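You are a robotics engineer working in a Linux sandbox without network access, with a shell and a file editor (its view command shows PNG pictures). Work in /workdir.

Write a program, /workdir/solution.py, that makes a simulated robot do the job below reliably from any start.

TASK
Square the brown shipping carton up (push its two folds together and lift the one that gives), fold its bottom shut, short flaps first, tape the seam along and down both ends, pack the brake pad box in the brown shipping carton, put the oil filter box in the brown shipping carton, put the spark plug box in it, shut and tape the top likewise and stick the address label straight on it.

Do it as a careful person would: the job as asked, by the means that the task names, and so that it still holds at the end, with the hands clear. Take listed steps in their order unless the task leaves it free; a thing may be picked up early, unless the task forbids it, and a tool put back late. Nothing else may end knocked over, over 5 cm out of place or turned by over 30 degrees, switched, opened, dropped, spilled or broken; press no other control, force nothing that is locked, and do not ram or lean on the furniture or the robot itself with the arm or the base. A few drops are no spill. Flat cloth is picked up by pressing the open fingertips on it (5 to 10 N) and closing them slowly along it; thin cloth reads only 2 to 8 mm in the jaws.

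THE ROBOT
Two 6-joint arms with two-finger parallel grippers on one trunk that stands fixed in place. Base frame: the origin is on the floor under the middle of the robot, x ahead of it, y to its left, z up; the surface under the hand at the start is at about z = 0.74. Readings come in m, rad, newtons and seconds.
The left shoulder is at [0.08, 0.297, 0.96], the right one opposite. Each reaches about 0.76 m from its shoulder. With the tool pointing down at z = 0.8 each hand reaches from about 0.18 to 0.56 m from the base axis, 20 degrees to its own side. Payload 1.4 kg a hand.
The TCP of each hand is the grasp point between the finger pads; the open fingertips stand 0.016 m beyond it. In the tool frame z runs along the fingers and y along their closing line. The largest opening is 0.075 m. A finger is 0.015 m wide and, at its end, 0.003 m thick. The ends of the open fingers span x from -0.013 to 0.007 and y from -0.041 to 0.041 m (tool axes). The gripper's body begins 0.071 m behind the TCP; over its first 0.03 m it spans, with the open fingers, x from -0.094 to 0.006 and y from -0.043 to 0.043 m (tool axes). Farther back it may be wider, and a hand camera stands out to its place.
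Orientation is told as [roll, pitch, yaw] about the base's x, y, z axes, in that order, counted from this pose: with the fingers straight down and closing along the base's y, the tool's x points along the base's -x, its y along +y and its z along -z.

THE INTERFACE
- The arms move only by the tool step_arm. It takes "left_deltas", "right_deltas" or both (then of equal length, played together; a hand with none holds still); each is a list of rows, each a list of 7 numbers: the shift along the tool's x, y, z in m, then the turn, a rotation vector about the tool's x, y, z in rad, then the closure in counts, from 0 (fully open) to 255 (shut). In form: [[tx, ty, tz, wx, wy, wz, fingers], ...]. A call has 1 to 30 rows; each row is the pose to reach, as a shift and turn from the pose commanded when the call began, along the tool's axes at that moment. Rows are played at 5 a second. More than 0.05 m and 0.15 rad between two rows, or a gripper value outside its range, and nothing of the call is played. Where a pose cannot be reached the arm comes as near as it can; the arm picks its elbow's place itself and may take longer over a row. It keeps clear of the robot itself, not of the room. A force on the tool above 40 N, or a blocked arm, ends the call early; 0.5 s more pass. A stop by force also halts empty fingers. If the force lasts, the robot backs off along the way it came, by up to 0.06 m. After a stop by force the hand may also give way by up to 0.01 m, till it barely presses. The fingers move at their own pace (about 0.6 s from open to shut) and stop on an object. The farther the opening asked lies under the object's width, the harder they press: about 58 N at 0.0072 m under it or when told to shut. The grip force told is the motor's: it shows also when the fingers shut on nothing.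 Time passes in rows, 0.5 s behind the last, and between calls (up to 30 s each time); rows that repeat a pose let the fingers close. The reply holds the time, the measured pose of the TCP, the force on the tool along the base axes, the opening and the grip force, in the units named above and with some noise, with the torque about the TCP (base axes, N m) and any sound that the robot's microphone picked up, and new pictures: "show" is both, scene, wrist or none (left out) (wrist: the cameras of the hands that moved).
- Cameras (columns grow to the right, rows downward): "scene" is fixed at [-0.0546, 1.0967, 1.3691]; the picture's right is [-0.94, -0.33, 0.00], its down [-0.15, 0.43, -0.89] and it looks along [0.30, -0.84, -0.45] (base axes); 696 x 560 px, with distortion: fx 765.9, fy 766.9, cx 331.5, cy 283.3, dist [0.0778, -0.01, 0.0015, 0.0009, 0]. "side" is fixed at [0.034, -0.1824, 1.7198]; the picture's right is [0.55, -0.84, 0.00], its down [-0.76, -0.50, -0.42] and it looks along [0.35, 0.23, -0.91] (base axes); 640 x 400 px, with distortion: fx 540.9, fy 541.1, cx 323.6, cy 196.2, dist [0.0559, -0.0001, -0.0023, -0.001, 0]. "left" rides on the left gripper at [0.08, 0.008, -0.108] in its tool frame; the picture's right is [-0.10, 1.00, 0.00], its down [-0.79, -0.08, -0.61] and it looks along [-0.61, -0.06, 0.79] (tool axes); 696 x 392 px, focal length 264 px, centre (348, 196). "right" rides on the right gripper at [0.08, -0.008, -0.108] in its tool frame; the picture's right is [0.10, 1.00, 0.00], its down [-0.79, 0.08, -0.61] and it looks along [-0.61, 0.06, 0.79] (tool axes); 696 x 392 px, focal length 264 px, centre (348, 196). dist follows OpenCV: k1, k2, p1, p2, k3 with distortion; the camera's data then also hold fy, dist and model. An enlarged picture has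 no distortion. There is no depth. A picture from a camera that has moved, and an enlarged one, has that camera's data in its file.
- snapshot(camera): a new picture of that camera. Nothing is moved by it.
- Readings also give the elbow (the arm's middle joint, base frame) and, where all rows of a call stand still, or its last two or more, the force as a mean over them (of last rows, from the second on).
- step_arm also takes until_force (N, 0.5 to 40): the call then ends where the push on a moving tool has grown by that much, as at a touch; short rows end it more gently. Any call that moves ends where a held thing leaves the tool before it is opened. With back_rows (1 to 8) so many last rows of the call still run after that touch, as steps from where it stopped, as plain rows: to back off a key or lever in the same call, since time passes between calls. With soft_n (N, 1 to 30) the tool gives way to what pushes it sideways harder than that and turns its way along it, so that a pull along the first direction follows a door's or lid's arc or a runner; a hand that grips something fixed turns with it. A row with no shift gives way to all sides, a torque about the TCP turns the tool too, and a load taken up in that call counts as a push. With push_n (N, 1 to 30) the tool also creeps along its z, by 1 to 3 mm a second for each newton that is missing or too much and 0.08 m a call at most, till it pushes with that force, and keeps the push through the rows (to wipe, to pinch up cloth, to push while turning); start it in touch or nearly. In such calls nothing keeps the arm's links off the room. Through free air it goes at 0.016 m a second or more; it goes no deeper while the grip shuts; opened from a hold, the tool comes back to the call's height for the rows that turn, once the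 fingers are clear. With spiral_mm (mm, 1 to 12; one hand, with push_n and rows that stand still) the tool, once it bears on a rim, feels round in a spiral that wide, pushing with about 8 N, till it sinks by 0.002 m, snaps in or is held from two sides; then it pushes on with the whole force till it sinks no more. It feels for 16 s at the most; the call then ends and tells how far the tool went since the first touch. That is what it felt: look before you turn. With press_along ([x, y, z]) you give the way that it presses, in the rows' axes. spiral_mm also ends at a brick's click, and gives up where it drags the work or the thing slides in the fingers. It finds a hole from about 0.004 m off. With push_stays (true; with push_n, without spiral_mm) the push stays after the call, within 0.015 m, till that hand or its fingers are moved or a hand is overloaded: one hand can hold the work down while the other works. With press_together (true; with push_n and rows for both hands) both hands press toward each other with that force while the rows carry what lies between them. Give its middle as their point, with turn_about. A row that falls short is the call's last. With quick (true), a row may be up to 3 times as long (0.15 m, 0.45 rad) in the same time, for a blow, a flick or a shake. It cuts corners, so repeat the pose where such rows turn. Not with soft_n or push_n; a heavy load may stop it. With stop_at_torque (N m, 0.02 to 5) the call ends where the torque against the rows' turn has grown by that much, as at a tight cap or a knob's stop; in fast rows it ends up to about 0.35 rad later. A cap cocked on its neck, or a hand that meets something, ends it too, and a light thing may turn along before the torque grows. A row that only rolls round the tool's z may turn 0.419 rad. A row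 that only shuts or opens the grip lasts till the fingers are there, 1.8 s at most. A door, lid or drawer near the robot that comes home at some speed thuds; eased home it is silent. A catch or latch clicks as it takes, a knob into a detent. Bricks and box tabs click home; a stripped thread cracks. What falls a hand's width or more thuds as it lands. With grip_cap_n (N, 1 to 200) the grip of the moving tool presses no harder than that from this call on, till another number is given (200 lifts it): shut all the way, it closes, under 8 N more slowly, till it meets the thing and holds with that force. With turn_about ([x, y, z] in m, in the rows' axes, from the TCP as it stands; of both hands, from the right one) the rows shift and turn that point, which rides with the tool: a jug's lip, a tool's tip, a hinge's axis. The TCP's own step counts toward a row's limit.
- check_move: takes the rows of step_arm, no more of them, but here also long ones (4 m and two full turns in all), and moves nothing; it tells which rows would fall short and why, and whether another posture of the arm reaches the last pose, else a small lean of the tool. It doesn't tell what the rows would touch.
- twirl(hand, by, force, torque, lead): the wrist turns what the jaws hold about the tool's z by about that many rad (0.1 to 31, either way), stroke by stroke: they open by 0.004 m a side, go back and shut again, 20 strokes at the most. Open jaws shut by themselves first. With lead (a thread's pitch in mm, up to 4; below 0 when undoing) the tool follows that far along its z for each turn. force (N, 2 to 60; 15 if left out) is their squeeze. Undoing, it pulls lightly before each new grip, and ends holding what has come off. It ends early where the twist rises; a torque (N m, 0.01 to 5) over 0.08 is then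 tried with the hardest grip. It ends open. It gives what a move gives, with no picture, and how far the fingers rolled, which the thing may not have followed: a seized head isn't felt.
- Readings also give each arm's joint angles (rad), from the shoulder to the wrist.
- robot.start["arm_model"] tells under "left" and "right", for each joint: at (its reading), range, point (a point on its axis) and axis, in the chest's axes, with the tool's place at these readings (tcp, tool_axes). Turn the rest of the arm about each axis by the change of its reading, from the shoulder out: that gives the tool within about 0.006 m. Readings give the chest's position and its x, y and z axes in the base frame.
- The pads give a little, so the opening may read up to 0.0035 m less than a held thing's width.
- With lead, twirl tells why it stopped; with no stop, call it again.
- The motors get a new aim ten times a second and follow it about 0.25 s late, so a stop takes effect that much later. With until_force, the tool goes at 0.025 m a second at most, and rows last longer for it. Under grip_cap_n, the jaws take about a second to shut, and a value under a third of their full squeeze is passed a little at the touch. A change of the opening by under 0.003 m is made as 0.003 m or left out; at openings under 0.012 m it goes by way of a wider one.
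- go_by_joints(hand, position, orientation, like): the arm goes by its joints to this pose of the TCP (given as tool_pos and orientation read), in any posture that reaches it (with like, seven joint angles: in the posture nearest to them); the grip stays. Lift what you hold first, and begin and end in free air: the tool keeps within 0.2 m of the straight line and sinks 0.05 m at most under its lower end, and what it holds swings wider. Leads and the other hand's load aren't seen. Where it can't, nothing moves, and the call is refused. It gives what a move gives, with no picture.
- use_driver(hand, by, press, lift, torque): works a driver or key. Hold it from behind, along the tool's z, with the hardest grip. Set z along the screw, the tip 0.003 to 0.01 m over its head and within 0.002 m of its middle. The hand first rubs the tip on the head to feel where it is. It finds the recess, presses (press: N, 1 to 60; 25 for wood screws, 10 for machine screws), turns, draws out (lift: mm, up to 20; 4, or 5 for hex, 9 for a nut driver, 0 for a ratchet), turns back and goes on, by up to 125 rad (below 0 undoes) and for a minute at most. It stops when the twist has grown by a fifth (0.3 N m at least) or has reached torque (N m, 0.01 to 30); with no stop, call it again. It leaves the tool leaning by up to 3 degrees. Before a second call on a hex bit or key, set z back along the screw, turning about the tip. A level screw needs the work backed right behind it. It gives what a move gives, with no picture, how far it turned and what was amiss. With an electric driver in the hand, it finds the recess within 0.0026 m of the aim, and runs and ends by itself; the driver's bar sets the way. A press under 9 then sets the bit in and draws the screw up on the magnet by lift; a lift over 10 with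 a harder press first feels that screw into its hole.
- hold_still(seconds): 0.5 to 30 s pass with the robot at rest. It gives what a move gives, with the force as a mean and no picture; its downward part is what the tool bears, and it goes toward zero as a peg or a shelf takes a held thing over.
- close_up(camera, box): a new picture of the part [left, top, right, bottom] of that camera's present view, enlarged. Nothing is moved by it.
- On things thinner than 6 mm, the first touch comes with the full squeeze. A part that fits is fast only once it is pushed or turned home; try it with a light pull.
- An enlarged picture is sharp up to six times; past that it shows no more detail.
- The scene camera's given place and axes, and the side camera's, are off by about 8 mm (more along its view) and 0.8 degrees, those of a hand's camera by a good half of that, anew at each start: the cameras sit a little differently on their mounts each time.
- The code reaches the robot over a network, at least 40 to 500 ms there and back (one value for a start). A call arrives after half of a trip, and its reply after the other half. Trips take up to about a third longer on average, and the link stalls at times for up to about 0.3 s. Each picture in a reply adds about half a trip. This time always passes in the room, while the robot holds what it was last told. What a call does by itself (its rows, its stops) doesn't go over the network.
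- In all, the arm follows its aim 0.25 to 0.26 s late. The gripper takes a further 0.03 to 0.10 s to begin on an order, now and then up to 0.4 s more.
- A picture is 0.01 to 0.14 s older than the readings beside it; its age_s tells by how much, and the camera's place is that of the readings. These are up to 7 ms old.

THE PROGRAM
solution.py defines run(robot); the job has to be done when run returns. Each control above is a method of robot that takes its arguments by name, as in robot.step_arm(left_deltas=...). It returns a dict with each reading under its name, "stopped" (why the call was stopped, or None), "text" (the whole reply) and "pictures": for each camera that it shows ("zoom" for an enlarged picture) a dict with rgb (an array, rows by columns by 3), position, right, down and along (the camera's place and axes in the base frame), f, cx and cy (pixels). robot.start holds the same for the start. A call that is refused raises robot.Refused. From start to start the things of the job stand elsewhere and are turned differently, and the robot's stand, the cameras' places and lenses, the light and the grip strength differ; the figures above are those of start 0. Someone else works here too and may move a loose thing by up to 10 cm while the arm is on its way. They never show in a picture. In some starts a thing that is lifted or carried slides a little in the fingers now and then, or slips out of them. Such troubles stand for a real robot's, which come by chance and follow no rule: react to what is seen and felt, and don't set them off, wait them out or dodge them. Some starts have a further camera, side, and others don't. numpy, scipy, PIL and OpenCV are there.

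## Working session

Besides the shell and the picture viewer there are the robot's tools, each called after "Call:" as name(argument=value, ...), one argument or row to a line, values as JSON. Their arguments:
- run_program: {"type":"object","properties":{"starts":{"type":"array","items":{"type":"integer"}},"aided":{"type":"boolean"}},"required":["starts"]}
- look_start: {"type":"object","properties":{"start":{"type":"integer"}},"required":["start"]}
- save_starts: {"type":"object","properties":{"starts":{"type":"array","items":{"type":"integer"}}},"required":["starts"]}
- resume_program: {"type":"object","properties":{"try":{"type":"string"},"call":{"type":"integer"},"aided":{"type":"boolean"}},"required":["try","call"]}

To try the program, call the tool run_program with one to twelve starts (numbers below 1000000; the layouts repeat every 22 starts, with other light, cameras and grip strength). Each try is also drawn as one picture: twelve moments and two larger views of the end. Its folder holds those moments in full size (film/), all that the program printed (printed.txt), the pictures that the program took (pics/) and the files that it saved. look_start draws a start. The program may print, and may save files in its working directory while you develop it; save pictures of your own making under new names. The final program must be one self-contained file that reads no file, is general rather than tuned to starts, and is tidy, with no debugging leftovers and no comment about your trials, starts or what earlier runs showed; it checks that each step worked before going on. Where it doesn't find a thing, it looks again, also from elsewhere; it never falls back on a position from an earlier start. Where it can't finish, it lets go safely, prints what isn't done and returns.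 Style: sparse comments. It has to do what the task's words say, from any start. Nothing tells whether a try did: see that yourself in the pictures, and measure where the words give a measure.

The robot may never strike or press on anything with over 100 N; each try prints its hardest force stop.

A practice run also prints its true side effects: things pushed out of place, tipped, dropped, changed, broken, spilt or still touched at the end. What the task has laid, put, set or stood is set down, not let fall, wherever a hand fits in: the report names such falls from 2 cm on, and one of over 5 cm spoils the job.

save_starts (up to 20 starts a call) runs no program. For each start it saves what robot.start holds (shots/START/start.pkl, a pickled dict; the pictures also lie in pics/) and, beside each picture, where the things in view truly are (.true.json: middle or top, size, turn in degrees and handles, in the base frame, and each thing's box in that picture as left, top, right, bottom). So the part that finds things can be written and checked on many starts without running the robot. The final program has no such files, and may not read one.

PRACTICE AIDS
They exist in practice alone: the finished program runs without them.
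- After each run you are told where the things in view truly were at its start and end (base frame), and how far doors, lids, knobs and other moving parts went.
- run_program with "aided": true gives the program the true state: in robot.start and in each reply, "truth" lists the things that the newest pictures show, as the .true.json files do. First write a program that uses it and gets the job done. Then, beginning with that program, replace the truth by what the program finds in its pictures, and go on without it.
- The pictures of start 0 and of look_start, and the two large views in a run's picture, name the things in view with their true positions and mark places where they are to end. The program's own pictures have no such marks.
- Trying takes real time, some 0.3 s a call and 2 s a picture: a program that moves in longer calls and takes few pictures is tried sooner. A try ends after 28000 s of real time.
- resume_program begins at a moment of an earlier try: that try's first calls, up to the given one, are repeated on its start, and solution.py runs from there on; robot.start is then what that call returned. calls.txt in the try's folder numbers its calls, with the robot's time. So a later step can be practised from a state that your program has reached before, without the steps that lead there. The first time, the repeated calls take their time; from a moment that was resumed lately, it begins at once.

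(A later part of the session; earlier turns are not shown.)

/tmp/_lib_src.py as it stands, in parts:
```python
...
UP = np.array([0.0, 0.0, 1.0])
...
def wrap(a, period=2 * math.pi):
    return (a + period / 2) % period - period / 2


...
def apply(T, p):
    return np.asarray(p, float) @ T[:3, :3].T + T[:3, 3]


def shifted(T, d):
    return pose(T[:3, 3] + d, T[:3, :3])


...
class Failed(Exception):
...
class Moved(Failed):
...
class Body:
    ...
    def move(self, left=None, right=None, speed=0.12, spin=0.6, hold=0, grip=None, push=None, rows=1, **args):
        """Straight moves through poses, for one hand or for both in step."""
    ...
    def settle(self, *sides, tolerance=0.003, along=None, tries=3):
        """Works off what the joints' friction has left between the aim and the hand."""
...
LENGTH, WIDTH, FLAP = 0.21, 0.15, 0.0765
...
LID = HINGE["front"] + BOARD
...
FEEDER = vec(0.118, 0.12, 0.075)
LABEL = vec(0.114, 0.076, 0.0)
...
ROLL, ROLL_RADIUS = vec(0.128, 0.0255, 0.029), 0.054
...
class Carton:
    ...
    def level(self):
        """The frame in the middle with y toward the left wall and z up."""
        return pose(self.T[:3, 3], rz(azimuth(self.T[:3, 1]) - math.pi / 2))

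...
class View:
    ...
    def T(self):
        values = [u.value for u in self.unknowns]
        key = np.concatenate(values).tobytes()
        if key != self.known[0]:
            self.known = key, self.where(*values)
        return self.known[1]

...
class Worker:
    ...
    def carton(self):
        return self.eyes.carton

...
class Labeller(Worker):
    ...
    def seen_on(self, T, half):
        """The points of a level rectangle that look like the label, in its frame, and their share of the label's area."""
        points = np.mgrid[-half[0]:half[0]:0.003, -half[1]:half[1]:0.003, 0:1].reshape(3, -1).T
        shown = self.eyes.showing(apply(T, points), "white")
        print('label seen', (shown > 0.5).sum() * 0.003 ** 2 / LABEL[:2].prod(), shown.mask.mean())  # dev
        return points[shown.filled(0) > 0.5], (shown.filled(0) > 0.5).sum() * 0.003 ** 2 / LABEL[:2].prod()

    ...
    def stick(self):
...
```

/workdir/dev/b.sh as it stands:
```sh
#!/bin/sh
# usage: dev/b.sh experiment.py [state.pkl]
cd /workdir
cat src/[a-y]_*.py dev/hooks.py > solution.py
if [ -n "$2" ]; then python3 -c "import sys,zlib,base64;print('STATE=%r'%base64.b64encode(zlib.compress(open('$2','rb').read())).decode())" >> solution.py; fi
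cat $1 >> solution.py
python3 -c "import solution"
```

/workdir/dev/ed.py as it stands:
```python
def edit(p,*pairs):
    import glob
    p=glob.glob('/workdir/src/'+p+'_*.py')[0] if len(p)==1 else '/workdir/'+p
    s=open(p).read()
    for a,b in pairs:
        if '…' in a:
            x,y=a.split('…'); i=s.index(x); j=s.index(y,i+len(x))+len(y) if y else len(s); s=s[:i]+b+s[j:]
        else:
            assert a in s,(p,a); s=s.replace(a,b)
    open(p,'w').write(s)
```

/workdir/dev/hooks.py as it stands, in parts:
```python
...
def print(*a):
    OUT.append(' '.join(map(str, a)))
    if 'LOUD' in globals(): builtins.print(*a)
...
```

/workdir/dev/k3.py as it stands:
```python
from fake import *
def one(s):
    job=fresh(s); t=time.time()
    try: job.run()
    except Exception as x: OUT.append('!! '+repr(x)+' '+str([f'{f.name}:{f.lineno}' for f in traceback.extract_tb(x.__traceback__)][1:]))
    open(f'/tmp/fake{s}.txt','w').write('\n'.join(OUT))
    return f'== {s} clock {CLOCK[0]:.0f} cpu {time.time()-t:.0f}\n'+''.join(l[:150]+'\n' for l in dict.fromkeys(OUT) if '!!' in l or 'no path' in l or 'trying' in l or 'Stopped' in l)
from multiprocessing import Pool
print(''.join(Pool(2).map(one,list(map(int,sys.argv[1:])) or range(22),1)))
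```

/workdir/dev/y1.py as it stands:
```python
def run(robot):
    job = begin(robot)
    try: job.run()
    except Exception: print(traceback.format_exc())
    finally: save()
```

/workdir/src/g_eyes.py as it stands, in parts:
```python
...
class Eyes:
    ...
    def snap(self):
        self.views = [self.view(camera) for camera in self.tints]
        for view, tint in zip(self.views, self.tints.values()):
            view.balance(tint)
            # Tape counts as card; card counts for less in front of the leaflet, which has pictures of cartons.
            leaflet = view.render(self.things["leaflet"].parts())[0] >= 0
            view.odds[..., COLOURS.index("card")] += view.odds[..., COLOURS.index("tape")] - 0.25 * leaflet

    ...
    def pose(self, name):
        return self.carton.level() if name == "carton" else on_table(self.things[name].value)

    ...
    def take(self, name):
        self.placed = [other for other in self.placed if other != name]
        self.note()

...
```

View /workdir/runs/055_start2/film.png

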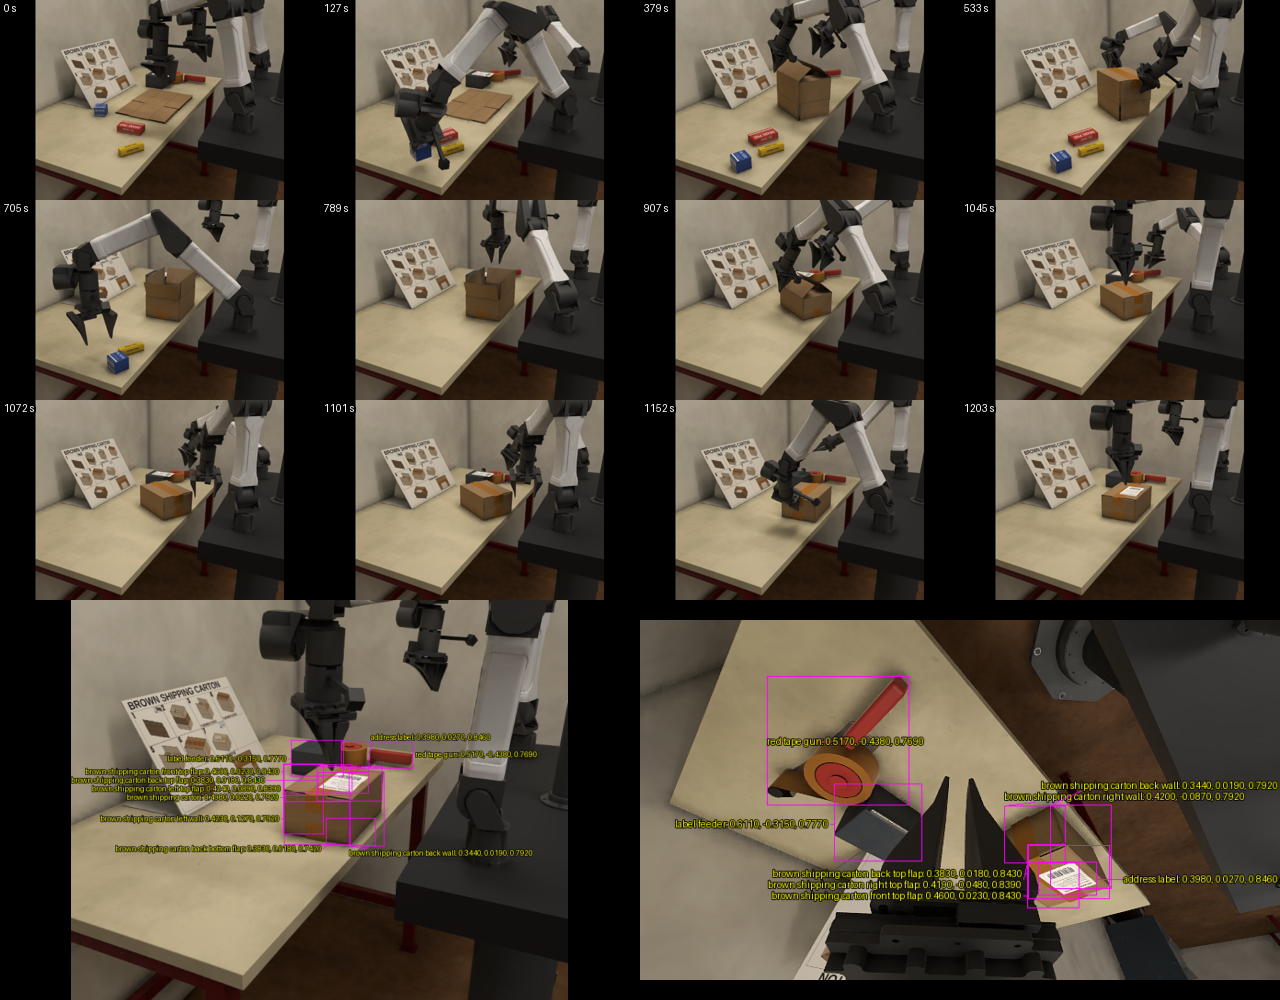

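```bash
cd /workdir/dev; python3 - <<'E'
from ed import edit
edit('h',('''

class Mover(Worker):''','''
    def straddle(self, side, name, T):
        """Lowers the open fingers round a thing."""
        body, arm = self.body, self.body.arm[side]
        body.move(**{side: [shifted(T, 0.04 * UP), T]}, speed=0.07, hold=1)
        if arm.pose[2, 3] > T[2, 3] + 0.011:
            body.move(**{side: shifted(T, 0.06 * UP)})
            raise Moved(f"the {name} is not between the fingers")
        body.settle(side)


class Mover(Worker):'''))
edit('k',('''        body.move(**{side: [shifted(T, 0.045 * UP), shifted(T, 0.002 * UP)]}, speed=0.08, hold=1)
        body.settle(side)
''','''        self.straddle(side, name, shifted(T, 0.002 * UP))
'''))
edit('j',('''        body.move(right=shifted(T, 0.008 * UP), speed=0.08)
        body.settle("right")
''','''        self.straddle("right", "gun", shifted(T, 0.008 * UP))
'''),
('''        eyes.take("gun")
''','''        self.home = eyes.pose("gun") if self.home is None else self.home
        eyes.take("gun")
'''),
('''(0.21, 0.04, 20, 1, 0)]
''','''(0.21, 0.04, 20, 1, 0)]
    home = None
'''))
edit('y',('self.gun_home, self.taped = None, set()','self.taped = set()'),
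('''        self.gun_home = self.eyes.pose("gun")
        x, y, _ = apply(self.gun_home, ROLL)''','''        x, y, _ = apply(self.eyes.pose("gun"), ROLL)'''),
('self.gun_home','self.taper.home'),
('''lambda _: self.labeller.stick())
''','''lambda _: self.labeller.stick())
        self.labeller.inspect()
'''))
edit('l',('''    def stuck(self):…        return not self.body.right.load and share > 0.3
''','''    def on_lid(self):
        return self.seen_on(shifted(self.carton.level(), LID * UP), (WIDTH / 2, LENGTH / 2))

    def stuck(self):
        return not self.body.right.load and self.on_lid()[1] > 0.3

    def inspect(self):
        _, sides, turn = cv2.minAreaRect(self.on_lid()[0][:, :2].astype(np.float32))
        print('label at', self.on_lid()[0].mean(0), np.round(sides, 3), round(wrap(turn, 90), 1))  # dev
        if abs(wrap(turn, 90)) > 10:
            raise Failed("the label lies askew")
'''),
('''        self.seen_on(self.eyes.pose("feeder") @ pose((-0.0265, 0, FEEDER[2])), LABEL / 2)  # dev
        _, around''','''        _, around'''),
('''        body.right.load, body.right.carried = "label", np.array([(0, -0.015, 0.07, 0.045)])
        self.eyes.snap()  # dev
        self.seen_on(self.eyes.pose("feeder") @ pose((-0.0265, 0, FEEDER[2])), LABEL / 2)  # dev
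''','''        self.eyes.snap()
        if self.seen_on(self.eyes.pose("feeder") @ pose((-0.0265, 0, FEEDER[2])), LABEL / 2)[1] > 0.85:
            raise Failed("the label is still on the feeder")
        body.right.load, body.right.carried = "label", np.array([(0, -0.015, 0.07, 0.045)])
'''))
E
cat ../src/g_eyes.py; grep -h "label seen" ../runs/05[35]*/out.txt | awk '{printf "%.2f/%.2f ", $3,$4}'
```

```text
# ---------------------------------------------------------------- looking

RACK = np.array([(-0.025, y, -0.066, 0.011) for y in np.linspace(-0.04, 0.04, 9)])
YAWS = {"carton": (-45, 61), "gun": (-45, 76), "feeder": (-30, 31)}
# Where the left hand looks from: place, and yaw, pitch and roll in degrees. The right hand mirrors it.
LOOKOUTS = [{side: pose((x, SIGN[side] * (y + 0.04) - 0.04, z), rx(SIGN[side] * rad(roll)) @ down(SIGN[side] * rad(yaw), rad(pitch)))
             for side in SIDES}
            for x, y, z, yaw, pitch, roll in ((0.26, 0.42, 0.98, 20, 0, 0), (0.42, 0.42, 0.96, -35, 0, 10), (0.44, 0.24, 0.97, -95, -5, -10),
                                              (0.42, 0.14, 0.93, -20, 15, -40), (0.27, 0.14, 0.99, -15, 0, 0), (0.36, 0.27, 0.9, -30, 20, 25),
                                              (0.36, 0.22, 0.9, -30, 42, 0))]


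class Eyes:
    def __init__(self, body):
        self.body, self.things, self.placed = body, models(), []
        self.carton, self.loose, self.views, self.lens, self.tints = None, set(), [], {}, {}
        self.flaws = {side: Unknown(USUAL_FLAWS, FLAW_SPREAD) for side in SIDES}
        self.mounts = {camera: Unknown(np.zeros(6), vec(3, 3, 6.5, 5, 5, 5) * (0.001 if camera in SIDES else 0.0018))
                       for camera in body.robot.start["pictures"]}

    def view(self, camera, picture=None):
        arms = self.body.arm
        picture = picture or self.body.call("snapshot", camera=camera)["pictures"][camera]
        C = pose(picture["position"], axes(picture["along"], x=picture["right"]))
        balls = [arm_balls(side, arm.q, np.vstack([hand_balls(arm.width), RACK, *[arm.carried] * (arm.load != "gun")]), whole=True)
                 for side, arm in arms.items()]
        balls = np.vstack([centres[0] for centres, _ in balls]), np.concatenate([radii for _, radii in balls])
        if camera not in SIDES:
            return View(picture, [self.mounts[camera], Unknown(np.zeros(6), 0.0001)], lambda mount, play: C @ nudge(mount + play), balls)
        q, M = arms[camera].joints - FLEX * arms[camera].strain, inv(arms[camera].told) @ C
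        self.lens[camera] = M
        return View(picture, [self.mounts[camera], self.flaws[camera], Unknown(np.zeros(6), 0.0022)],
                    lambda mount, flaws, play: true_tool(camera, q + play, flaws) @ M @ nudge(mount), balls)

    def snap(self):
        self.views = [self.view(camera) for camera in self.tints]
        for view, tint in zip(self.views, self.tints.values()):
            view.balance(tint)
            # Tape counts as card; card counts for less in front of the leaflet, which has pictures of cartons.
            leaflet = view.render(self.things["leaflet"].parts())[0] >= 0
            view.odds[..., COLOURS.index("card")] += view.odds[..., COLOURS.index("tape")] - 0.25 * leaflet

    def sight_fingers(self, side, views):
        """Narrows down a hand camera's mount by where its pictures show the open fingertips."""
        mount, light = self.mounts[side], np.percentile([np.exp(view.image[..., 2]) for view in views], 70, axis=0)

        def tips(p):
            return views[0].project([(0.0045, y, 0.014) for y in (-0.0395, 0.0395)], self.lens[side] @ nudge(p))[0].ravel()
        found = []
        for u, v in np.int32(tips(mount.mean).reshape(2, 2)) - 28:
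            window = light[v:v + 56, u:u + 56]
            blobs = ndimage.label(window < np.percentile(window, (2, 75)).mean())[0]
            rows, columns = np.nonzero(blobs == np.bincount(blobs[-1], blobs[-1] > 0).argmax())
            found += [u + columns[:25].mean(), v + rows[:25].mean()]
        miss = found - tips(mount.mean)
        if np.abs(miss).max() < 25:
            J = np.array([tips(mount.mean + 1e-5 * e) - tips(mount.mean) for e in np.eye(6)]).T / 1e-5
            mount.trust = mount.trust + J.T @ J
            mount.expect(mount.mean + np.linalg.solve(mount.trust, J.T @ miss))

    def survey(self):
        body = self.body
        body.boxes["unseen"] = pose((0.8, 0, TABLE)), vec(0.7, 1.2, 0.08)
        views = {camera: [self.view(camera, picture)] for camera, picture in body.robot.start["pictures"].items()}
        for k, lookout in enumerate(LOOKOUTS):
            body.go(**lookout, settle=False)
            for camera in SIDES if k else views:
                views[camera].append(self.view(camera))
        self.calibrate(views)
        for side, arm in body.arm.items():
            arm.flaws = self.flaws[side].value
            arm.locate()
            arm.rest_at(arm.command)
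        self.note()
        for name in [name for name in self.placed[1:] if self.things[name].confirmed() < 0.4]:
            self.look(name)

    def calibrate(self, views):
        """Finds all the things, and with them how the cameras sit and how far the arms' readings are off."""
        for camera, own in views.items():
            self.tints[camera] = table_tint(own)
            for view in own:
                view.balance(self.tints[camera])
            if camera in SIDES:
                self.sight_fingers(camera, own)
        self.views = list(itertools.chain(*views.values()))
        self.search("table", [vec(x, y, 0) for x in (0.15, 0.25, 0.35) for y in (-0.2, -0.1, 0)])
        for names, reaches in ((["carton"], (40, 25, 12, 6)), (["gun", "feeder", "leaflet", *GOODS], (16, 10, 6, 4, 3))):
            for name in names:
                self.search(name, self.seeds(name))
            things = [self.things[name] for name in self.placed]
            fit(self.views, things, list({id(u): u for view in self.views for u in view.unknowns}.values()) + things, reaches)

    def others(self, name):
        return [self.things[other] for other in self.placed if other not in (name, "table")]

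    def coverage(self, name):
        return coverage(self.views, self.things[name], self.others(name))

    def seeds(self, name):
        """Places all over the table where the pictures show the colour of the thing's first part."""
        thing = self.things[name]
        if name == "leaflet":
            table = self.things["table"].value
            return [table + rz(table[2]) @ vec(x, y, 0) for x in np.arange(0.25, 0.6, 0.04) for y in np.arange(-0.35, 0.36, 0.07)]
        colour = thing.prisms[0].colour
        points = np.vstack([apply(T, prism.edges[:, 0]) for T, prism in thing.parts(np.r_[0, 0, 0, thing.value[3:]]) if prism.colour == colour])
        mark = (points.min(0) + points.max(0)) / 2
        grid = np.stack([*np.mgrid[0.15:0.95:0.008, -0.85:0.65:0.008], np.full((100, 188), mark[2])], -1)
        votes, voters = np.zeros(grid.shape[:2]), np.full(grid.shape[:2], 0.5)
        for view in self.views:
            pixels, depth = view.project(grid)
            column, row = np.moveaxis(np.clip(pixels, 0, view.size - CELL).astype(int) // CELL, -1, 0)
            free = view.visible(pixels, depth) & (depth < view.render([part for other in self.others(name) for part in other.parts()])[1][row, column] + 0.05)
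            votes += free * view.odds[row, column, colour]
            voters += free
        votes *= box_distance(grid, (self.pose("table") @ pose(TABLETOP / 2 * (1, 0, 0)), TABLETOP / 2 + UP)) < -0.01
        votes = ndimage.gaussian_filter(votes / voters, np.median(np.ptp(points, 0)) / 0.02)
        peaks = np.argsort(-(votes * (votes == ndimage.maximum_filter(votes, 9))).ravel())[:4]
        return [np.r_[(spot - rz(yaw) @ mark)[:2], yaw, thing.value[3:]] for spot in grid.reshape(-1, 3)[peaks]
                for yaw in np.radians(np.arange(*YAWS.get(name, (-90, 90)), 15))]

    def search(self, name, seeds, climbing=True):
        thing, steps = self.things[name], vec(0.016, 0.016, 0.12)
        if name == "carton":
            steps = carton_steps(seeds[0], self.loose) if self.carton else np.r_[steps, np.zeros(10)]
            thing.trust = np.diag(1 / (steps / 2 + 0.003 + 0.02 * np.eye(13)[3]) ** 2)
        # Beside the table, walls and the robot are as grey as the leaflet and the feeder.
        for view in self.views if self.placed else ():
            view.odds[view.render(self.things["table"].parts())[0] < 0, -len(TONES):] = 0.25
        thing.expect(climb(self.coverage(name), seeds, steps) if climbing else seeds[0])
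        self.placed += [name] * (name not in self.placed)

    def refine(self, name, reaches=(12, 6, 3)):
        things = [self.things[name] for name in self.placed]
        fit(self.views, things, [self.things[name]] + [view.unknowns[-1] for view in self.views], reaches)
        return self.things[name].confirmed()

    def find(self, name):
        """Looks for a thing in the last pictures: where it is expected, where it last was, and all over the table."""
        thing, results = self.things[name], []
        guesses = [carton_numbers(self.carton), thing.value] if name == "carton" else [thing.value]
        mishaps = carton_mishaps(thing.value) if name == "carton" else []
        for methods, starts in ((("edges", "near"), guesses), (("near",), mishaps), (("anywhere",), guesses + mishaps)):
            for method, guess in itertools.product(methods, starts):
                thing.expect(guess)
                self.search(name, self.seeds(name) if method == "anywhere" else [guess], method != "edges")
                results.append((self.refine(name) - 0.01 * (guess is not guesses[0]) - 0.01 * (method != "edges"), tuple(thing.value)))
            if max(results)[0] > 0.55:
                break
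        covered = np.array([*map(self.coverage(name), np.array([value for _, value in results]))])
        share, value = results[np.argmax([share for share, _ in results] + covered / max(covered.max(), 100))]
        thing.expect(value if share > 0.4 else guesses[-1])
        self.share = share  # dev
        if name == "carton" and share > 0.4:
            self.carton = carton_at(thing.value)
        return share > 0.4

    def look(self, name="carton"):
        """Finds a thing anew, if need be from elsewhere, and any other that is no longer where it was."""
        body = self.body
        for lookout in ({}, REST, *({side: shifted(T, 0.06 * UP) for side, T in lookout.items()} for lookout in LOOKOUTS[:4])):
            free = {side: T for side, T in lookout.items() if not body.arm[side].busy() and body.merit(side, [T], alone=False) > 0.5}
            if free:
                body.go(**free, settle=False)
            elif lookout:
                continue
            self.snap()
            if self.find(name):
                break
        else:
            raise Failed(f"the {name} is not to be seen")
        for other in [other for other in self.placed if other not in (name, "table", "held gun") and self.things[other].confirmed(1) < 0.35]:
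            self.find(other)
        self.note()

    def lookouts(self, side, point, target):
        """Hand poses that put its camera at the point with the target in view, beside or between the fingers."""
        cameras = [pose(point, down(yaw, pitch) @ self.lens[side][:3, :3]) for yaw in np.arange(-2.4, 2.5, 0.4) for pitch in (0, 0.3, 0.6)]
        ahead = [apply(inv(C), target) for C in cameras]
        return [C @ inv(self.lens[side]) for C, (x, y, z) in zip(cameras, ahead) if abs(x) < z and -0.55 * z < y < 0.2 * abs(x) - 0.1 * z]

    def pose(self, name):
        return self.carton.level() if name == "carton" else on_table(self.things[name].value)

    def note(self):
        """Hands the things' places on as obstacles for the arms."""
        self.carton = self.carton or carton_at(self.things["carton"].value)
        boxes = {**FIXED, **{"carton " + name: box for name, box in self.carton.panels().items()}}
        for name in self.placed:
            if name in GOODS:
                boxes[name] = self.pose(name) @ pose(GOODS[name] / 2 * UP), GOODS[name] / 2
            elif name in OBSTACLES:
                boxes.update(OBSTACLES[name](self.pose(name)))
        self.body.boxes = boxes

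    def loosen(self, *walls):
        """Names the flaps at the upper end whose angles are to be looked for anew."""
        self.loose = {(wall, self.carton.upper_end()) for wall in walls}

    def take(self, name):
        self.placed = [other for other in self.placed if other != name]
        self.note()

    def put(self, name, T):
        self.things[name].expect((*T[:2, 3], azimuth(T[:3, 0])))
        self.placed = [other for other in self.placed if not other.endswith(name)] + [name]
        self.note()

    def gun_in_hand(self, H):
        """The hand's pose in the frame of the gun, which may have pivoted in the jaws."""
        gun = self.things["held gun"] = held_gun(self.body.right, H)
        self.placed += ["held gun"] * ("held gun" not in self.placed)
        self.snap()
        pivot = np.eye(6)[4]
        gun.value = climb(self.coverage("held gun"), np.linspace(-0.6, 0.6, 13)[:, None] * pivot, 0.05 * pivot)
        if self.refine("held gun") < 0.25:
            raise Failed("the tape gun is not to be seen in the hand")
        return H @ inv(nudge(gun.value))

    def colours(self, points):
        """What each of the last pictures shows at these points, or NaN where they are hidden."""
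        parts, out = [part for thing in self.others(None) for part in thing.parts()], []
        for view in self.views:
            pixels, depth = view.project(np.reshape(points, (-1, 3)))
            shown = view.visible(pixels, depth) & (cast(view.T[:3, 3], view.rays(pixels), parts)[0] > depth - 0.004)
            out.append(np.where(shown[:, None], view.sample(pixels[None])[0], np.nan).reshape(np.shape(points)))
        return np.ma.masked_invalid(out)

    def showing(self, points, colour):
        """How much each point looks of this colour, in the mean of the pictures that show it."""
        colours = self.colours(points)
        return np.ma.array(View.likeness(colours.filled(0))[..., COLOURS.index(colour)], mask=colours.mask[..., 0]).mean(0)
0.00/0.00 1.03/0.00 0.15/0.00 1.03/0.00 0.00/0.00 1.02/0.01 0.40/0.29 0.98/0.00 0.00/0.00 1.02/0.00 0.15/0.22 0.99/0.00 0.00/0.00 1.00/0.03 0.33/0.38 0.98/0.00 
```

```bash
cd /workdir/dev; time python3 k3.py 2>&1 | grep -v "^==" | head -20; cd ..; sh dev/b.sh dev/y1.py
```

```text
  no path left 0.0s start spark plug box 0.038 goal other arm -0.051 slack 0.69
  no path left 0.0s start other arm 0.029 goal other arm -0.026 slack 0.84

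real	2m54.638s
user	5m21.657s
sys	0m6.679s
```

Call:
run_program(
  starts=[6,14,20,0,1,3,4,7,8,9,10,11],
  aided=true,
)

```text
start 6: the program ran to its end; ended at 417 s after 302 calls; force stops 0; side effects: none; picture: runs/056_start6/film.png
truly, at the start (base frame, m): brown shipping carton middle [0.489, -0.065, 0.742], turned -60.0 degrees; brake pad box middle [0.539, 0.133, 0.754], turned -6.0 degrees; brown shipping carton inside top [0.451, -0.088, 0.818], turned -60.0 degrees; oil filter box middle [0.556, 0.274, 0.761], turned 97.0 degrees; spark plug box middle [0.425, 0.194, 0.752], turned 113.0 degrees; address label middle [0.695, -0.322, 0.815], turned -84.0 degrees; brown shipping carton front bottom flap middle [0.413, -0.11, 0.742], turned to 0.0 degrees (shut 90.0, open 0.0); brown shipping carton left bottom flap middle [0.401, -0.082, 0.748], turned to 0.0 degrees (shut 90.0, open 0.0); brown shipping carton back bottom flap middle [0.489, -0.239, 0.751], turned to 0.0 degrees (shut 90.0, open 0.0); brown shipping carton left wall middle [0.474, -0.039, 0.748], turned to 2.0 degrees (shut 90.0, open 0.0); brown shipping carton right bottom flap middle [0.507, -0.263, 0.744], turned to -0.0 degrees (shut 90.0, open 0.0); brown shipping carton back wall middle [0.565, -0.194, 0.751], turned to 178.0 degrees (shut 90.0, open 0.0); brown shipping carton left top flap middle [0.547, 0.004, 0.748], turned to 0.0 degrees (shut 90.0, open 0.0); brown shipping carton front top flap middle [0.566, -0.02, 0.742], turned to 0.0 degrees (shut 90.0, open 0.0); brown shipping carton back top flap middle [0.642, -0.149, 0.751], turned to 0.0 degrees (shut 90.0, open 0.0); label feeder middle [0.721, -0.319, 0.777], turned -84.0 degrees
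truly, at the end (base frame, m): brown shipping carton middle [0.489, -0.065, 0.742], turned -60.0 degrees; brake pad box middle [0.373, 0.37, 0.754], turned -90.0 degrees; brown shipping carton inside top [0.451, -0.088, 0.818], turned -60.0 degrees; oil filter box middle [0.557, 0.276, 0.765], turned 97.0 degrees; spark plug box middle [0.425, 0.194, 0.752], turned 113.0 degrees; address label middle [0.695, -0.322, 0.815], turned -84.0 degrees; brown shipping carton back bottom flap middle [0.489, -0.239, 0.751], turned to 0.0 degrees (shut 90.0, open 0.0); brown shipping carton right bottom flap middle [0.507, -0.263, 0.744], turned to -0.0 degrees (shut 90.0, open 0.0); brown shipping carton front bottom flap middle [0.413, -0.11, 0.742], turned to 0.0 degrees (shut 90.0, open 0.0); red tape gun middle [0.599, -0.504, 0.769], turned -1.0 degrees; brown shipping carton back wall middle [0.565, -0.194, 0.751], turned to 178.0 degrees (shut 90.0, open 0.0); brown shipping carton left bottom flap middle [0.401, -0.082, 0.748], turned to 0.0 degrees (shut 90.0, open 0.0)
truly, parts that move: brown shipping carton front bottom flap turns from 90 (shut) to 0 (open) degrees: 0 at the start, 0 to 0 on the way, 0 at the end; brown shipping carton left bottom flap turns from 90 (shut) to 0 (open) degrees: 0 at the start, 0 to 0 on the way, 0 at the end; brown shipping carton back bottom flap turns from 90 (shut) to 0 (open) degrees: 0 at the start, 0 to 0 on the way, 0 at the end; brown shipping carton left wall turns from 90 (shut) to 0 (open) degrees: 2 at the start, 2 to 2 on the way, 2 at the end; brown shipping carton right bottom flap turns from 90 (shut) to 0 (open) degrees: -0 at the start, -0 to -0 on the way, -0 at the end; brown shipping carton back wall turns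 from 90 (shut) to 0 (open) degrees: 178 at the start, 178 to 178 on the way, 178 at the end; brown shipping carton left top flap turns from 90 (shut) to 0 (open) degrees: 0 at the start, 0 to 0 on the way, 0 at the end; brown shipping carton front top flap turns from 90 (shut) to 0 (open) degrees: 0 at the start, 0 to 0 on the way, 0 at the end
[('01_move', 301)] MARK 01_move 301 t 407.9

start 14: the program ran to its end; ended at 1244 s after 883 calls; force stops 0; side effects: none; picture: runs/056_start14/film.png
truly, at the start (base frame, m): brown shipping carton middle [0.303, -0.039, 0.742], turned -87.0 degrees; brake pad box middle [0.304, 0.163, 0.754], turned 123.0 degrees; brown shipping carton inside top [0.259, -0.041, 0.818], turned -87.0 degrees; oil filter box middle [0.45, 0.183, 0.761], turned -128.0 degrees; spark plug box middle [0.322, 0.319, 0.752], turned -81.0 degrees; address label middle [0.386, -0.36, 0.815], turned -107.0 degrees; brown shipping carton back wall middle [0.311, -0.188, 0.751], turned to 178.0 degrees (shut 90.0, open 0.0); brown shipping carton back bottom flap middle [0.222, -0.193, 0.751], turned to 0.0 degrees (shut 90.0, open 0.0); brown shipping carton back top flap middle [0.4, -0.184, 0.751], turned to 0.0 degrees (shut 90.0, open 0.0); brown shipping carton left wall middle [0.302, -0.009, 0.748], turned to 2.0 degrees (shut 90.0, open 0.0); brown shipping carton front bottom flap middle [0.215, -0.043, 0.742], turned to 0.0 degrees (shut 90.0, open 0.0); brown shipping carton front top flap middle [0.392, -0.034, 0.742], turned to 0.0 degrees (shut 90.0, open 0.0); brown shipping carton left bottom flap middle [0.217, -0.013, 0.748], turned to 0.0 degrees (shut 90.0, open 0.0); brown shipping carton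 left top flap middle [0.387, -0.004, 0.748], turned to 0.0 degrees (shut 90.0, open 0.0); label feeder middle [0.411, -0.368, 0.777], turned -107.0 degrees; leaflet middle [0.656, -0.208, 0.873], turned -94.0 degrees
truly, at the end (base frame, m): brown shipping carton middle [0.463, 0.02, 0.792], turned -92.0 degrees; address label middle [0.363, 0.029, 0.846], turned -2.0 degrees; label feeder middle [0.411, -0.368, 0.777], turned -107.0 degrees; red tape gun middle [0.408, -0.537, 0.769], turned -5.0 degrees; brown shipping carton left wall middle [0.39, 0.126, 0.792], turned to 87.6 degrees (shut 90.0, open 0.0); brown shipping carton left top flap middle [0.39, 0.088, 0.839], turned to 90.0 degrees (shut 90.0, open 0.0); brown shipping carton back top flap middle [0.348, 0.018, 0.843], turned to 90.3 degrees (shut 90.0, open 0.0); brown shipping carton right wall middle [0.383, -0.087, 0.792], turned to 87.6 degrees (shut 90.0, open 0.0); brown shipping carton front top flap middle [0.425, 0.021, 0.843], turned to 90.2 degrees (shut 90.0, open 0.0); brown shipping carton right top flap middle [0.383, -0.049, 0.839], turned to 90.0 degrees (shut 90.0, open 0.0); brown shipping carton back wall middle [0.31, 0.019, 0.792], turned to 92.4 degrees (shut 90.0, open 0.0); leaflet middle [0.656, -0.208, 0.873], turned -94.0 degrees; brown shipping carton front bottom flap middle [0.425, 0.021, 0.742], turned to 90.0 degrees (shut 90.0, open 0.0)
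truly, parts that move: brown shipping carton back wall turns from 90 (shut) to 0 (open) degrees: 178 at the start, 45 to 178 on the way, 92.4 at the end; brown shipping carton back bottom flap turns from 90 (shut) to 0 (open) degrees: 0 at the start, 0 to 90.3 on the way, 90 at the end; brown shipping carton back top flap turns from 90 (shut) to 0 (open) degrees: 0 at the start, -0.9 to 90.3 on the way, 90.3 at the end; brown shipping carton left wall turns from 90 (shut) to 0 (open) degrees: 2 at the start, 2 to 135 on the way, 87.6 at the end; brown shipping carton front bottom flap turns from 90 (shut) to 0 (open) degrees: 0 at the start, 0 to 90.3 on the way, 90 at the end; brown shipping carton front top flap turns from 90 (shut) to 0 (open) degrees: 0 at the start, -7 to 90.3 on the way, 90.2 at the end; brown shipping carton left bottom flap turns from 90 (shut) to 0 (open) degrees: 0 at the start, 0 to 152.2 on the way, 89.7 at the end; brown shipping carton left top flap turns from 90 (shut) to 0 (open) degrees: 0 at the start, -48.7 to 146.2 on the way, 90 at the end
[('32_stick', 883)] The carton is packed, taped and labelled.

start 20: the program ran to its end; ended at 1587 s after 856 calls; force stops 0; side effects: none; picture: runs/056_start20/film.png
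truly, at the start (base frame, m): brown shipping carton middle [0.48, -0.097, 0.742], turned -83.0 degrees; brake pad box middle [0.482, 0.136, 0.754], turned 116.0 degrees; brown shipping carton inside top [0.435, -0.103, 0.818], turned -83.0 degrees; oil filter box middle [0.631, 0.068, 0.761], turned 145.0 degrees; spark plug box middle [0.365, 0.106, 0.752], turned 106.0 degrees; address label middle [0.56, -0.412, 0.815], turned -81.0 degrees; brown shipping carton back bottom flap middle [0.409, -0.257, 0.751], turned to 0.0 degrees (shut 90.0, open 0.0); brown shipping carton front bottom flap middle [0.391, -0.108, 0.742], turned to 0.0 degrees (shut 90.0, open 0.0); brown shipping carton left bottom flap middle [0.392, -0.078, 0.748], turned to 0.0 degrees (shut 90.0, open 0.0); brown shipping carton right bottom flap middle [0.416, -0.286, 0.744], turned to -0.0 degrees (shut 90.0, open 0.0); brown shipping carton back wall middle [0.497, -0.246, 0.751], turned to 178.0 degrees (shut 90.0, open 0.0); brown shipping carton left wall middle [0.476, -0.068, 0.748], turned to 2.0 degrees (shut 90.0, open 0.0); brown shipping carton right wall middle [0.501, -0.276, 0.744], turned to 2.0 degrees (shut 90.0, open 0.0); brown shipping carton back top flap middle [0.585, -0.236, 0.751], turned to 0.0 degrees (shut 90.0, open 0.0); brown shipping carton front top flap middle [0.568, -0.087, 0.742], turned to 0.0 degrees (shut 90.0, open 0.0); brown shipping carton left top flap middle [0.56, -0.058, 0.748], turned to 0.0 degrees (shut 90.0, open 0.0)
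truly, at the end (base frame, m): brown shipping carton middle [0.47, 0.018, 0.792], turned -93.0 degrees; address label middle [0.365, 0.024, 0.846], turned -3.0 degrees; brown shipping carton left wall middle [0.399, 0.126, 0.792], turned to 87.4 degrees (shut 90.0, open 0.0); brown shipping carton left top flap middle [0.398, 0.087, 0.839], turned to 90.0 degrees (shut 90.0, open 0.0); label feeder middle [0.586, -0.408, 0.777], turned -81.0 degrees; brown shipping carton back top flap middle [0.355, 0.018, 0.843], turned to 90.3 degrees (shut 90.0, open 0.0); brown shipping carton right wall middle [0.388, -0.088, 0.792], turned to 87.4 degrees (shut 90.0, open 0.0); red tape gun middle [0.536, -0.56, 0.769], turned -3.0 degrees; brown shipping carton right top flap middle [0.388, -0.05, 0.839], turned to 90.0 degrees (shut 90.0, open 0.0); brown shipping carton front top flap middle [0.432, 0.02, 0.843], turned to 90.2 degrees (shut 90.0, open 0.0); brown shipping carton back wall middle [0.316, 0.02, 0.792], turned to 92.6 degrees (shut 90.0, open 0.0); brown shipping carton back bottom flap middle [0.355, 0.018, 0.742], turned to 90.0 degrees (shut 90.0, open 0.0)
truly, parts that move: brown shipping carton back bottom flap turns from 90 (shut) to 0 (open) degrees: 0 at the start, 0 to 90.3 on the way, 90 at the end; brown shipping carton front bottom flap turns from 90 (shut) to 0 (open) degrees: 0 at the start, 0 to 90.4 on the way, 90 at the end; brown shipping carton left bottom flap turns from 90 (shut) to 0 (open) degrees: 0 at the start, 0 to 155.4 on the way, 89.8 at the end; brown shipping carton right bottom flap turns from 90 (shut) to 0 (open) degrees: -0 at the start, -0 to 149.6 on the way, 89.7 at the end; brown shipping carton back wall turns from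 90 (shut) to 0 (open) degrees: 178 at the start, 45 to 178 on the way, 92.6 at the end; brown shipping carton left wall turns from 90 (shut) to 0 (open) degrees: 2 at the start, 2 to 135 on the way, 87.4 at the end; brown shipping carton right wall turns from 90 (shut) to 0 (open) degrees: 2 at the start, 2 to 135 on the way, 87.4 at the end; brown shipping carton back top flap turns from 90 (shut) to 0 (open) degrees: 0 at the start, 0 to 90.3 on the way, 90.3 at the end
[('33_stick', 855)] The carton is packed, taped and labelled.

start 0: the program ran to its end; ended at 1325 s after 976 calls; force stops 1, the hardest at 40 N; side effects: none; picture: runs/056_start0/film.png
truly, at the start (base frame, m): brown shipping carton middle [0.347, 0.117, 0.742], turned -102.0 degrees; brake pad box middle [0.38, 0.292, 0.754], turned 161.0 degrees; brown shipping carton inside top [0.303, 0.127, 0.818], turned -102.0 degrees; oil filter box middle [0.512, 0.064, 0.761], turned 162.0 degrees; spark plug box middle [0.313, 0.41, 0.752], turned -6.0 degrees; address label middle [0.369, -0.284, 0.815], turned -101.0 degrees; label feeder middle [0.395, -0.289, 0.777], turned -101.0 degrees; brown shipping carton left bottom flap middle [0.27, 0.165, 0.748], turned to 0.0 degrees (shut 90.0, open 0.0); red tape gun middle [0.435, -0.469, 0.769], turned 1.0 degrees; brown shipping carton left wall middle [0.353, 0.147, 0.748], turned to 2.0 degrees (shut 90.0, open 0.0); brown shipping carton front bottom flap middle [0.26, 0.136, 0.742], turned to 0.0 degrees (shut 90.0, open 0.0); brown shipping carton left top flap middle [0.436, 0.129, 0.748], turned to 0.0 degrees (shut 90.0, open 0.0); brown shipping carton front top flap middle [0.434, 0.099, 0.742], turned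 to 0.0 degrees (shut 90.0, open 0.0); brown shipping carton back bottom flap middle [0.228, -0.01, 0.751], turned to 0.0 degrees (shut 90.0, open 0.0); brown shipping carton back wall middle [0.315, -0.029, 0.751], turned to 178.0 degrees (shut 90.0, open 0.0); brown shipping carton right top flap middle [0.392, -0.077, 0.744], turned to -0.0 degrees (shut 90.0, open 0.0)
truly, at the end (base frame, m): brown shipping carton middle [0.467, 0.018, 0.792], turned -92.0 degrees; address label middle [0.365, 0.028, 0.845], turned -2.0 degrees; label feeder middle [0.395, -0.289, 0.777], turned -101.0 degrees; red tape gun middle [0.432, -0.469, 0.769], turned 1.0 degrees; brown shipping carton left wall middle [0.394, 0.125, 0.792], turned to 87.7 degrees (shut 90.0, open 0.0); brown shipping carton left top flap middle [0.394, 0.086, 0.839], turned to 89.9 degrees (shut 90.0, open 0.0); brown shipping carton back top flap middle [0.351, 0.016, 0.843], turned to 90.2 degrees (shut 90.0, open 0.0); brown shipping carton right wall middle [0.385, -0.089, 0.792], turned to 87.7 degrees (shut 90.0, open 0.0); brown shipping carton right top flap middle [0.386, -0.051, 0.839], turned to 89.9 degrees (shut 90.0, open 0.0); brown shipping carton front top flap middle [0.428, 0.019, 0.843], turned to 90.2 degrees (shut 90.0, open 0.0); brown shipping carton back wall middle [0.313, 0.018, 0.792], turned to 92.3 degrees (shut 90.0, open 0.0)
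truly, parts that move: brown shipping carton left bottom flap turns from 90 (shut) to 0 (open) degrees: 0 at the start, 0 to 152.7 on the way, 89.8 at the end; brown shipping carton left wall turns from 90 (shut) to 0 (open) degrees: 2 at the start, 2 to 134.4 on the way, 87.7 at the end; brown shipping carton front bottom flap turns from 90 (shut) to 0 (open) degrees: 0 at the start, 0 to 90.3 on the way, 90 at the end; brown shipping carton left top flap turns from 90 (shut) to 0 (open) degrees: 0 at the start, -50.7 to 146.2 on the way, 89.9 at the end; brown shipping carton front top flap turns from 90 (shut) to 0 (open) degrees: 0 at the start, -8.1 to 90.3 on the way, 90.2 at the end; brown shipping carton back bottom flap turns from 90 (shut) to 0 (open) degrees: 0 at the start, 0 to 90.3 on the way, 90 at the end; brown shipping carton back wall turns from 90 (shut) to 0 (open) degrees: 178 at the start, 45.6 to 178 on the way, 92.3 at the end; brown shipping carton right top flap turns from 90 (shut) to 0 (open) degrees: -0 at the start, -44.1 to 150.5 on the way, 89.9 at the end
[('33_stick', 976)] The carton is packed, taped and labelled.

start 1: the program ran to its end; ended at 373 s after 282 calls; force stops 0; side effects: none; picture: runs/056_start1/film.png
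truly, at the start (base frame, m): brown shipping carton middle [0.407, -0.108, 0.742], turned -88.0 degrees; brake pad box middle [0.44, 0.07, 0.754], turned -83.0 degrees; brown shipping carton inside top [0.362, -0.11, 0.818], turned -88.0 degrees; oil filter box middle [0.578, -0.116, 0.761], turned -14.0 degrees; spark plug box middle [0.307, 0.151, 0.752], turned -37.0 degrees; address label middle [0.513, -0.46, 0.815], turned -88.0 degrees; brown shipping carton back bottom flap middle [0.323, -0.261, 0.751], turned to 0.0 degrees (shut 90.0, open 0.0); brown shipping carton right bottom flap middle [0.328, -0.291, 0.744], turned to -0.0 degrees (shut 90.0, open 0.0); brown shipping carton back wall middle [0.412, -0.258, 0.751], turned to 178.0 degrees (shut 90.0, open 0.0); brown shipping carton left bottom flap middle [0.321, -0.081, 0.748], turned to 0.0 degrees (shut 90.0, open 0.0); brown shipping carton right wall middle [0.413, -0.289, 0.744], turned to 2.0 degrees (shut 90.0, open 0.0); brown shipping carton front bottom flap middle [0.318, -0.111, 0.742], turned to 0.0 degrees (shut 90.0, open 0.0); brown shipping carton left wall middle [0.406, -0.078, 0.748], turned to 2.0 degrees (shut 90.0, open 0.0); brown shipping carton back top flap middle [0.501, -0.255, 0.751], turned to 0.0 degrees (shut 90.0, open 0.0); brown shipping carton right top flap middle [0.498, -0.286, 0.744], turned to -0.0 degrees (shut 90.0, open 0.0); brown shipping carton left top flap middle [0.491, -0.076, 0.748], turned to 0.0 degrees (shut 90.0, open 0.0)
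truly, at the end (base frame, m): brown shipping carton middle [0.42, 0.205, 0.742], turned -98.0 degrees; brake pad box middle [0.375, 0.367, 0.754], turned -95.0 degrees; brown shipping carton inside top [0.376, 0.211, 0.818], turned -98.0 degrees; oil filter box middle [0.471, 0.341, 0.761], turned 94.0 degrees; spark plug box middle [0.561, 0.335, 0.752], turned -95.0 degrees; address label middle [0.513, -0.46, 0.815], turned -88.0 degrees; brown shipping carton left bottom flap middle [0.341, 0.253, 0.776], turned to 0.2 degrees (shut 90.0, open 0.0); brown shipping carton left wall middle [0.425, 0.242, 0.776], turned to 24.0 degrees (shut 90.0, open 0.0); brown shipping carton front bottom flap middle [0.332, 0.216, 0.742], turned to 0.0 degrees (shut 90.0, open 0.0); brown shipping carton left top flap middle [0.509, 0.231, 0.776], turned to 0.0 degrees (shut 90.0, open 0.0); label feeder middle [0.539, -0.459, 0.777], turned -88.0 degrees; brown shipping carton back bottom flap middle [0.314, 0.081, 0.807], turned to -0.0 degrees (shut 90.0, open 0.0); red tape gun middle [0.454, -0.588, 0.769], turned 2.0 degrees; brown shipping carton back wall middle [0.402, 0.069, 0.807], turned to 156.0 degrees (shut 90.0, open 0.0); brown shipping carton front top flap middle [0.508, 0.193, 0.742], turned to 0.0 degrees (shut 90.0, open 0.0); brown shipping carton right bottom flap middle [0.313, 0.043, 0.772], turned to -0.0 degrees (shut 90.0, open 0.0)
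truly, parts that move: brown shipping carton back bottom flap turns from 90 (shut) to 0 (open) degrees: 0 at the start, 0 to 0 on the way, -0 at the end; brown shipping carton right bottom flap turns from 90 (shut) to 0 (open) degrees: -0 at the start, -0 to -0 on the way, -0 at the end; brown shipping carton back wall turns from 90 (shut) to 0 (open) degrees: 178 at the start, 87.5 to 178 on the way, 156 at the end; brown shipping carton left bottom flap turns from 90 (shut) to 0 (open) degrees: 0 at the start, 0 to 0.2 on the way, 0.2 at the end; brown shipping carton right wall turns from 90 (shut) to 0 (open) degrees: 2 at the start, 2 to 92.5 on the way, 24 at the end; brown shipping carton front bottom flap turns from 90 (shut) to 0 (open) degrees: 0 at the start, 0 to 0 on the way, 0 at the end; brown shipping carton left wall turns from 90 (shut) to 0 (open) degrees: 2 at the start, 2 to 92.5 on the way, 24 at the end; brown shipping carton back top flap turns from 90 (shut) to 0 (open) degrees: 0 at the start, 0 to 0 on the way, 0 at the end
[('07_move', 281)] MARK 07_move 281 t 365.4

start 3: the program ran to its end; ended at 1160 s after 844 calls; force stops 0; side effects: none; picture: runs/056_start3/film.png
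truly, at the start (base frame, m): brown shipping carton middle [0.423, -0.062, 0.742], turned -97.0 degrees; brake pad box middle [0.496, 0.211, 0.754], turned 80.0 degrees; brown shipping carton inside top [0.379, -0.057, 0.818], turned -97.0 degrees; oil filter box middle [0.519, 0.075, 0.761], turned 72.0 degrees; spark plug box middle [0.404, 0.26, 0.752], turned -132.0 degrees; address label middle [0.475, -0.426, 0.815], turned -97.0 degrees; brown shipping carton back bottom flap middle [0.317, -0.2, 0.751], turned to 0.0 degrees (shut 90.0, open 0.0); brown shipping carton back wall middle [0.405, -0.211, 0.751], turned to 178.0 degrees (shut 90.0, open 0.0); brown shipping carton front bottom flap middle [0.335, -0.051, 0.742], turned to 0.0 degrees (shut 90.0, open 0.0); brown shipping carton back top flap middle [0.493, -0.222, 0.751], turned to 0.0 degrees (shut 90.0, open 0.0); brown shipping carton left bottom flap middle [0.343, -0.022, 0.748], turned to 0.0 degrees (shut 90.0, open 0.0); brown shipping carton left wall middle [0.427, -0.032, 0.748], turned to 2.0 degrees (shut 90.0, open 0.0); brown shipping carton front top flap middle [0.511, -0.073, 0.742], turned to 0.0 degrees (shut 90.0, open 0.0); brown shipping carton left top flap middle [0.511, -0.043, 0.748], turned to 0.0 degrees (shut 90.0, open 0.0); label feeder middle [0.5, -0.429, 0.777], turned -97.0 degrees; leaflet middle [0.753, -0.198, 0.873], turned -97.0 degrees
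truly, at the end (base frame, m): brown shipping carton middle [0.471, 0.019, 0.792], turned -92.0 degrees; address label middle [0.365, 0.024, 0.845], turned -2.0 degrees; red tape gun middle [0.396, -0.543, 0.769], turned -7.0 degrees; label feeder middle [0.5, -0.429, 0.777], turned -97.0 degrees; brown shipping carton left wall middle [0.398, 0.126, 0.792], turned to 87.7 degrees (shut 90.0, open 0.0); brown shipping carton left top flap middle [0.398, 0.087, 0.839], turned to 90.0 degrees (shut 90.0, open 0.0); brown shipping carton back top flap middle [0.355, 0.017, 0.843], turned to 90.3 degrees (shut 90.0, open 0.0); brown shipping carton right wall middle [0.39, -0.088, 0.792], turned to 87.7 degrees (shut 90.0, open 0.0); brown shipping carton left bottom flap middle [0.398, 0.087, 0.745], turned to 89.7 degrees (shut 90.0, open 0.0); brown shipping carton right top flap middle [0.39, -0.05, 0.839], turned to 90.0 degrees (shut 90.0, open 0.0); brown shipping carton front top flap middle [0.432, 0.02, 0.843], turned to 90.2 degrees (shut 90.0, open 0.0); brown shipping carton back wall middle [0.317, 0.019, 0.792], turned to 92.3 degrees (shut 90.0, open 0.0); brown shipping carton back bottom flap middle [0.355, 0.017, 0.742], turned to 90.0 degrees (shut 90.0, open 0.0); brown shipping carton front bottom flap middle [0.432, 0.02, 0.742], turned to 90.0 degrees (shut 90.0, open 0.0)
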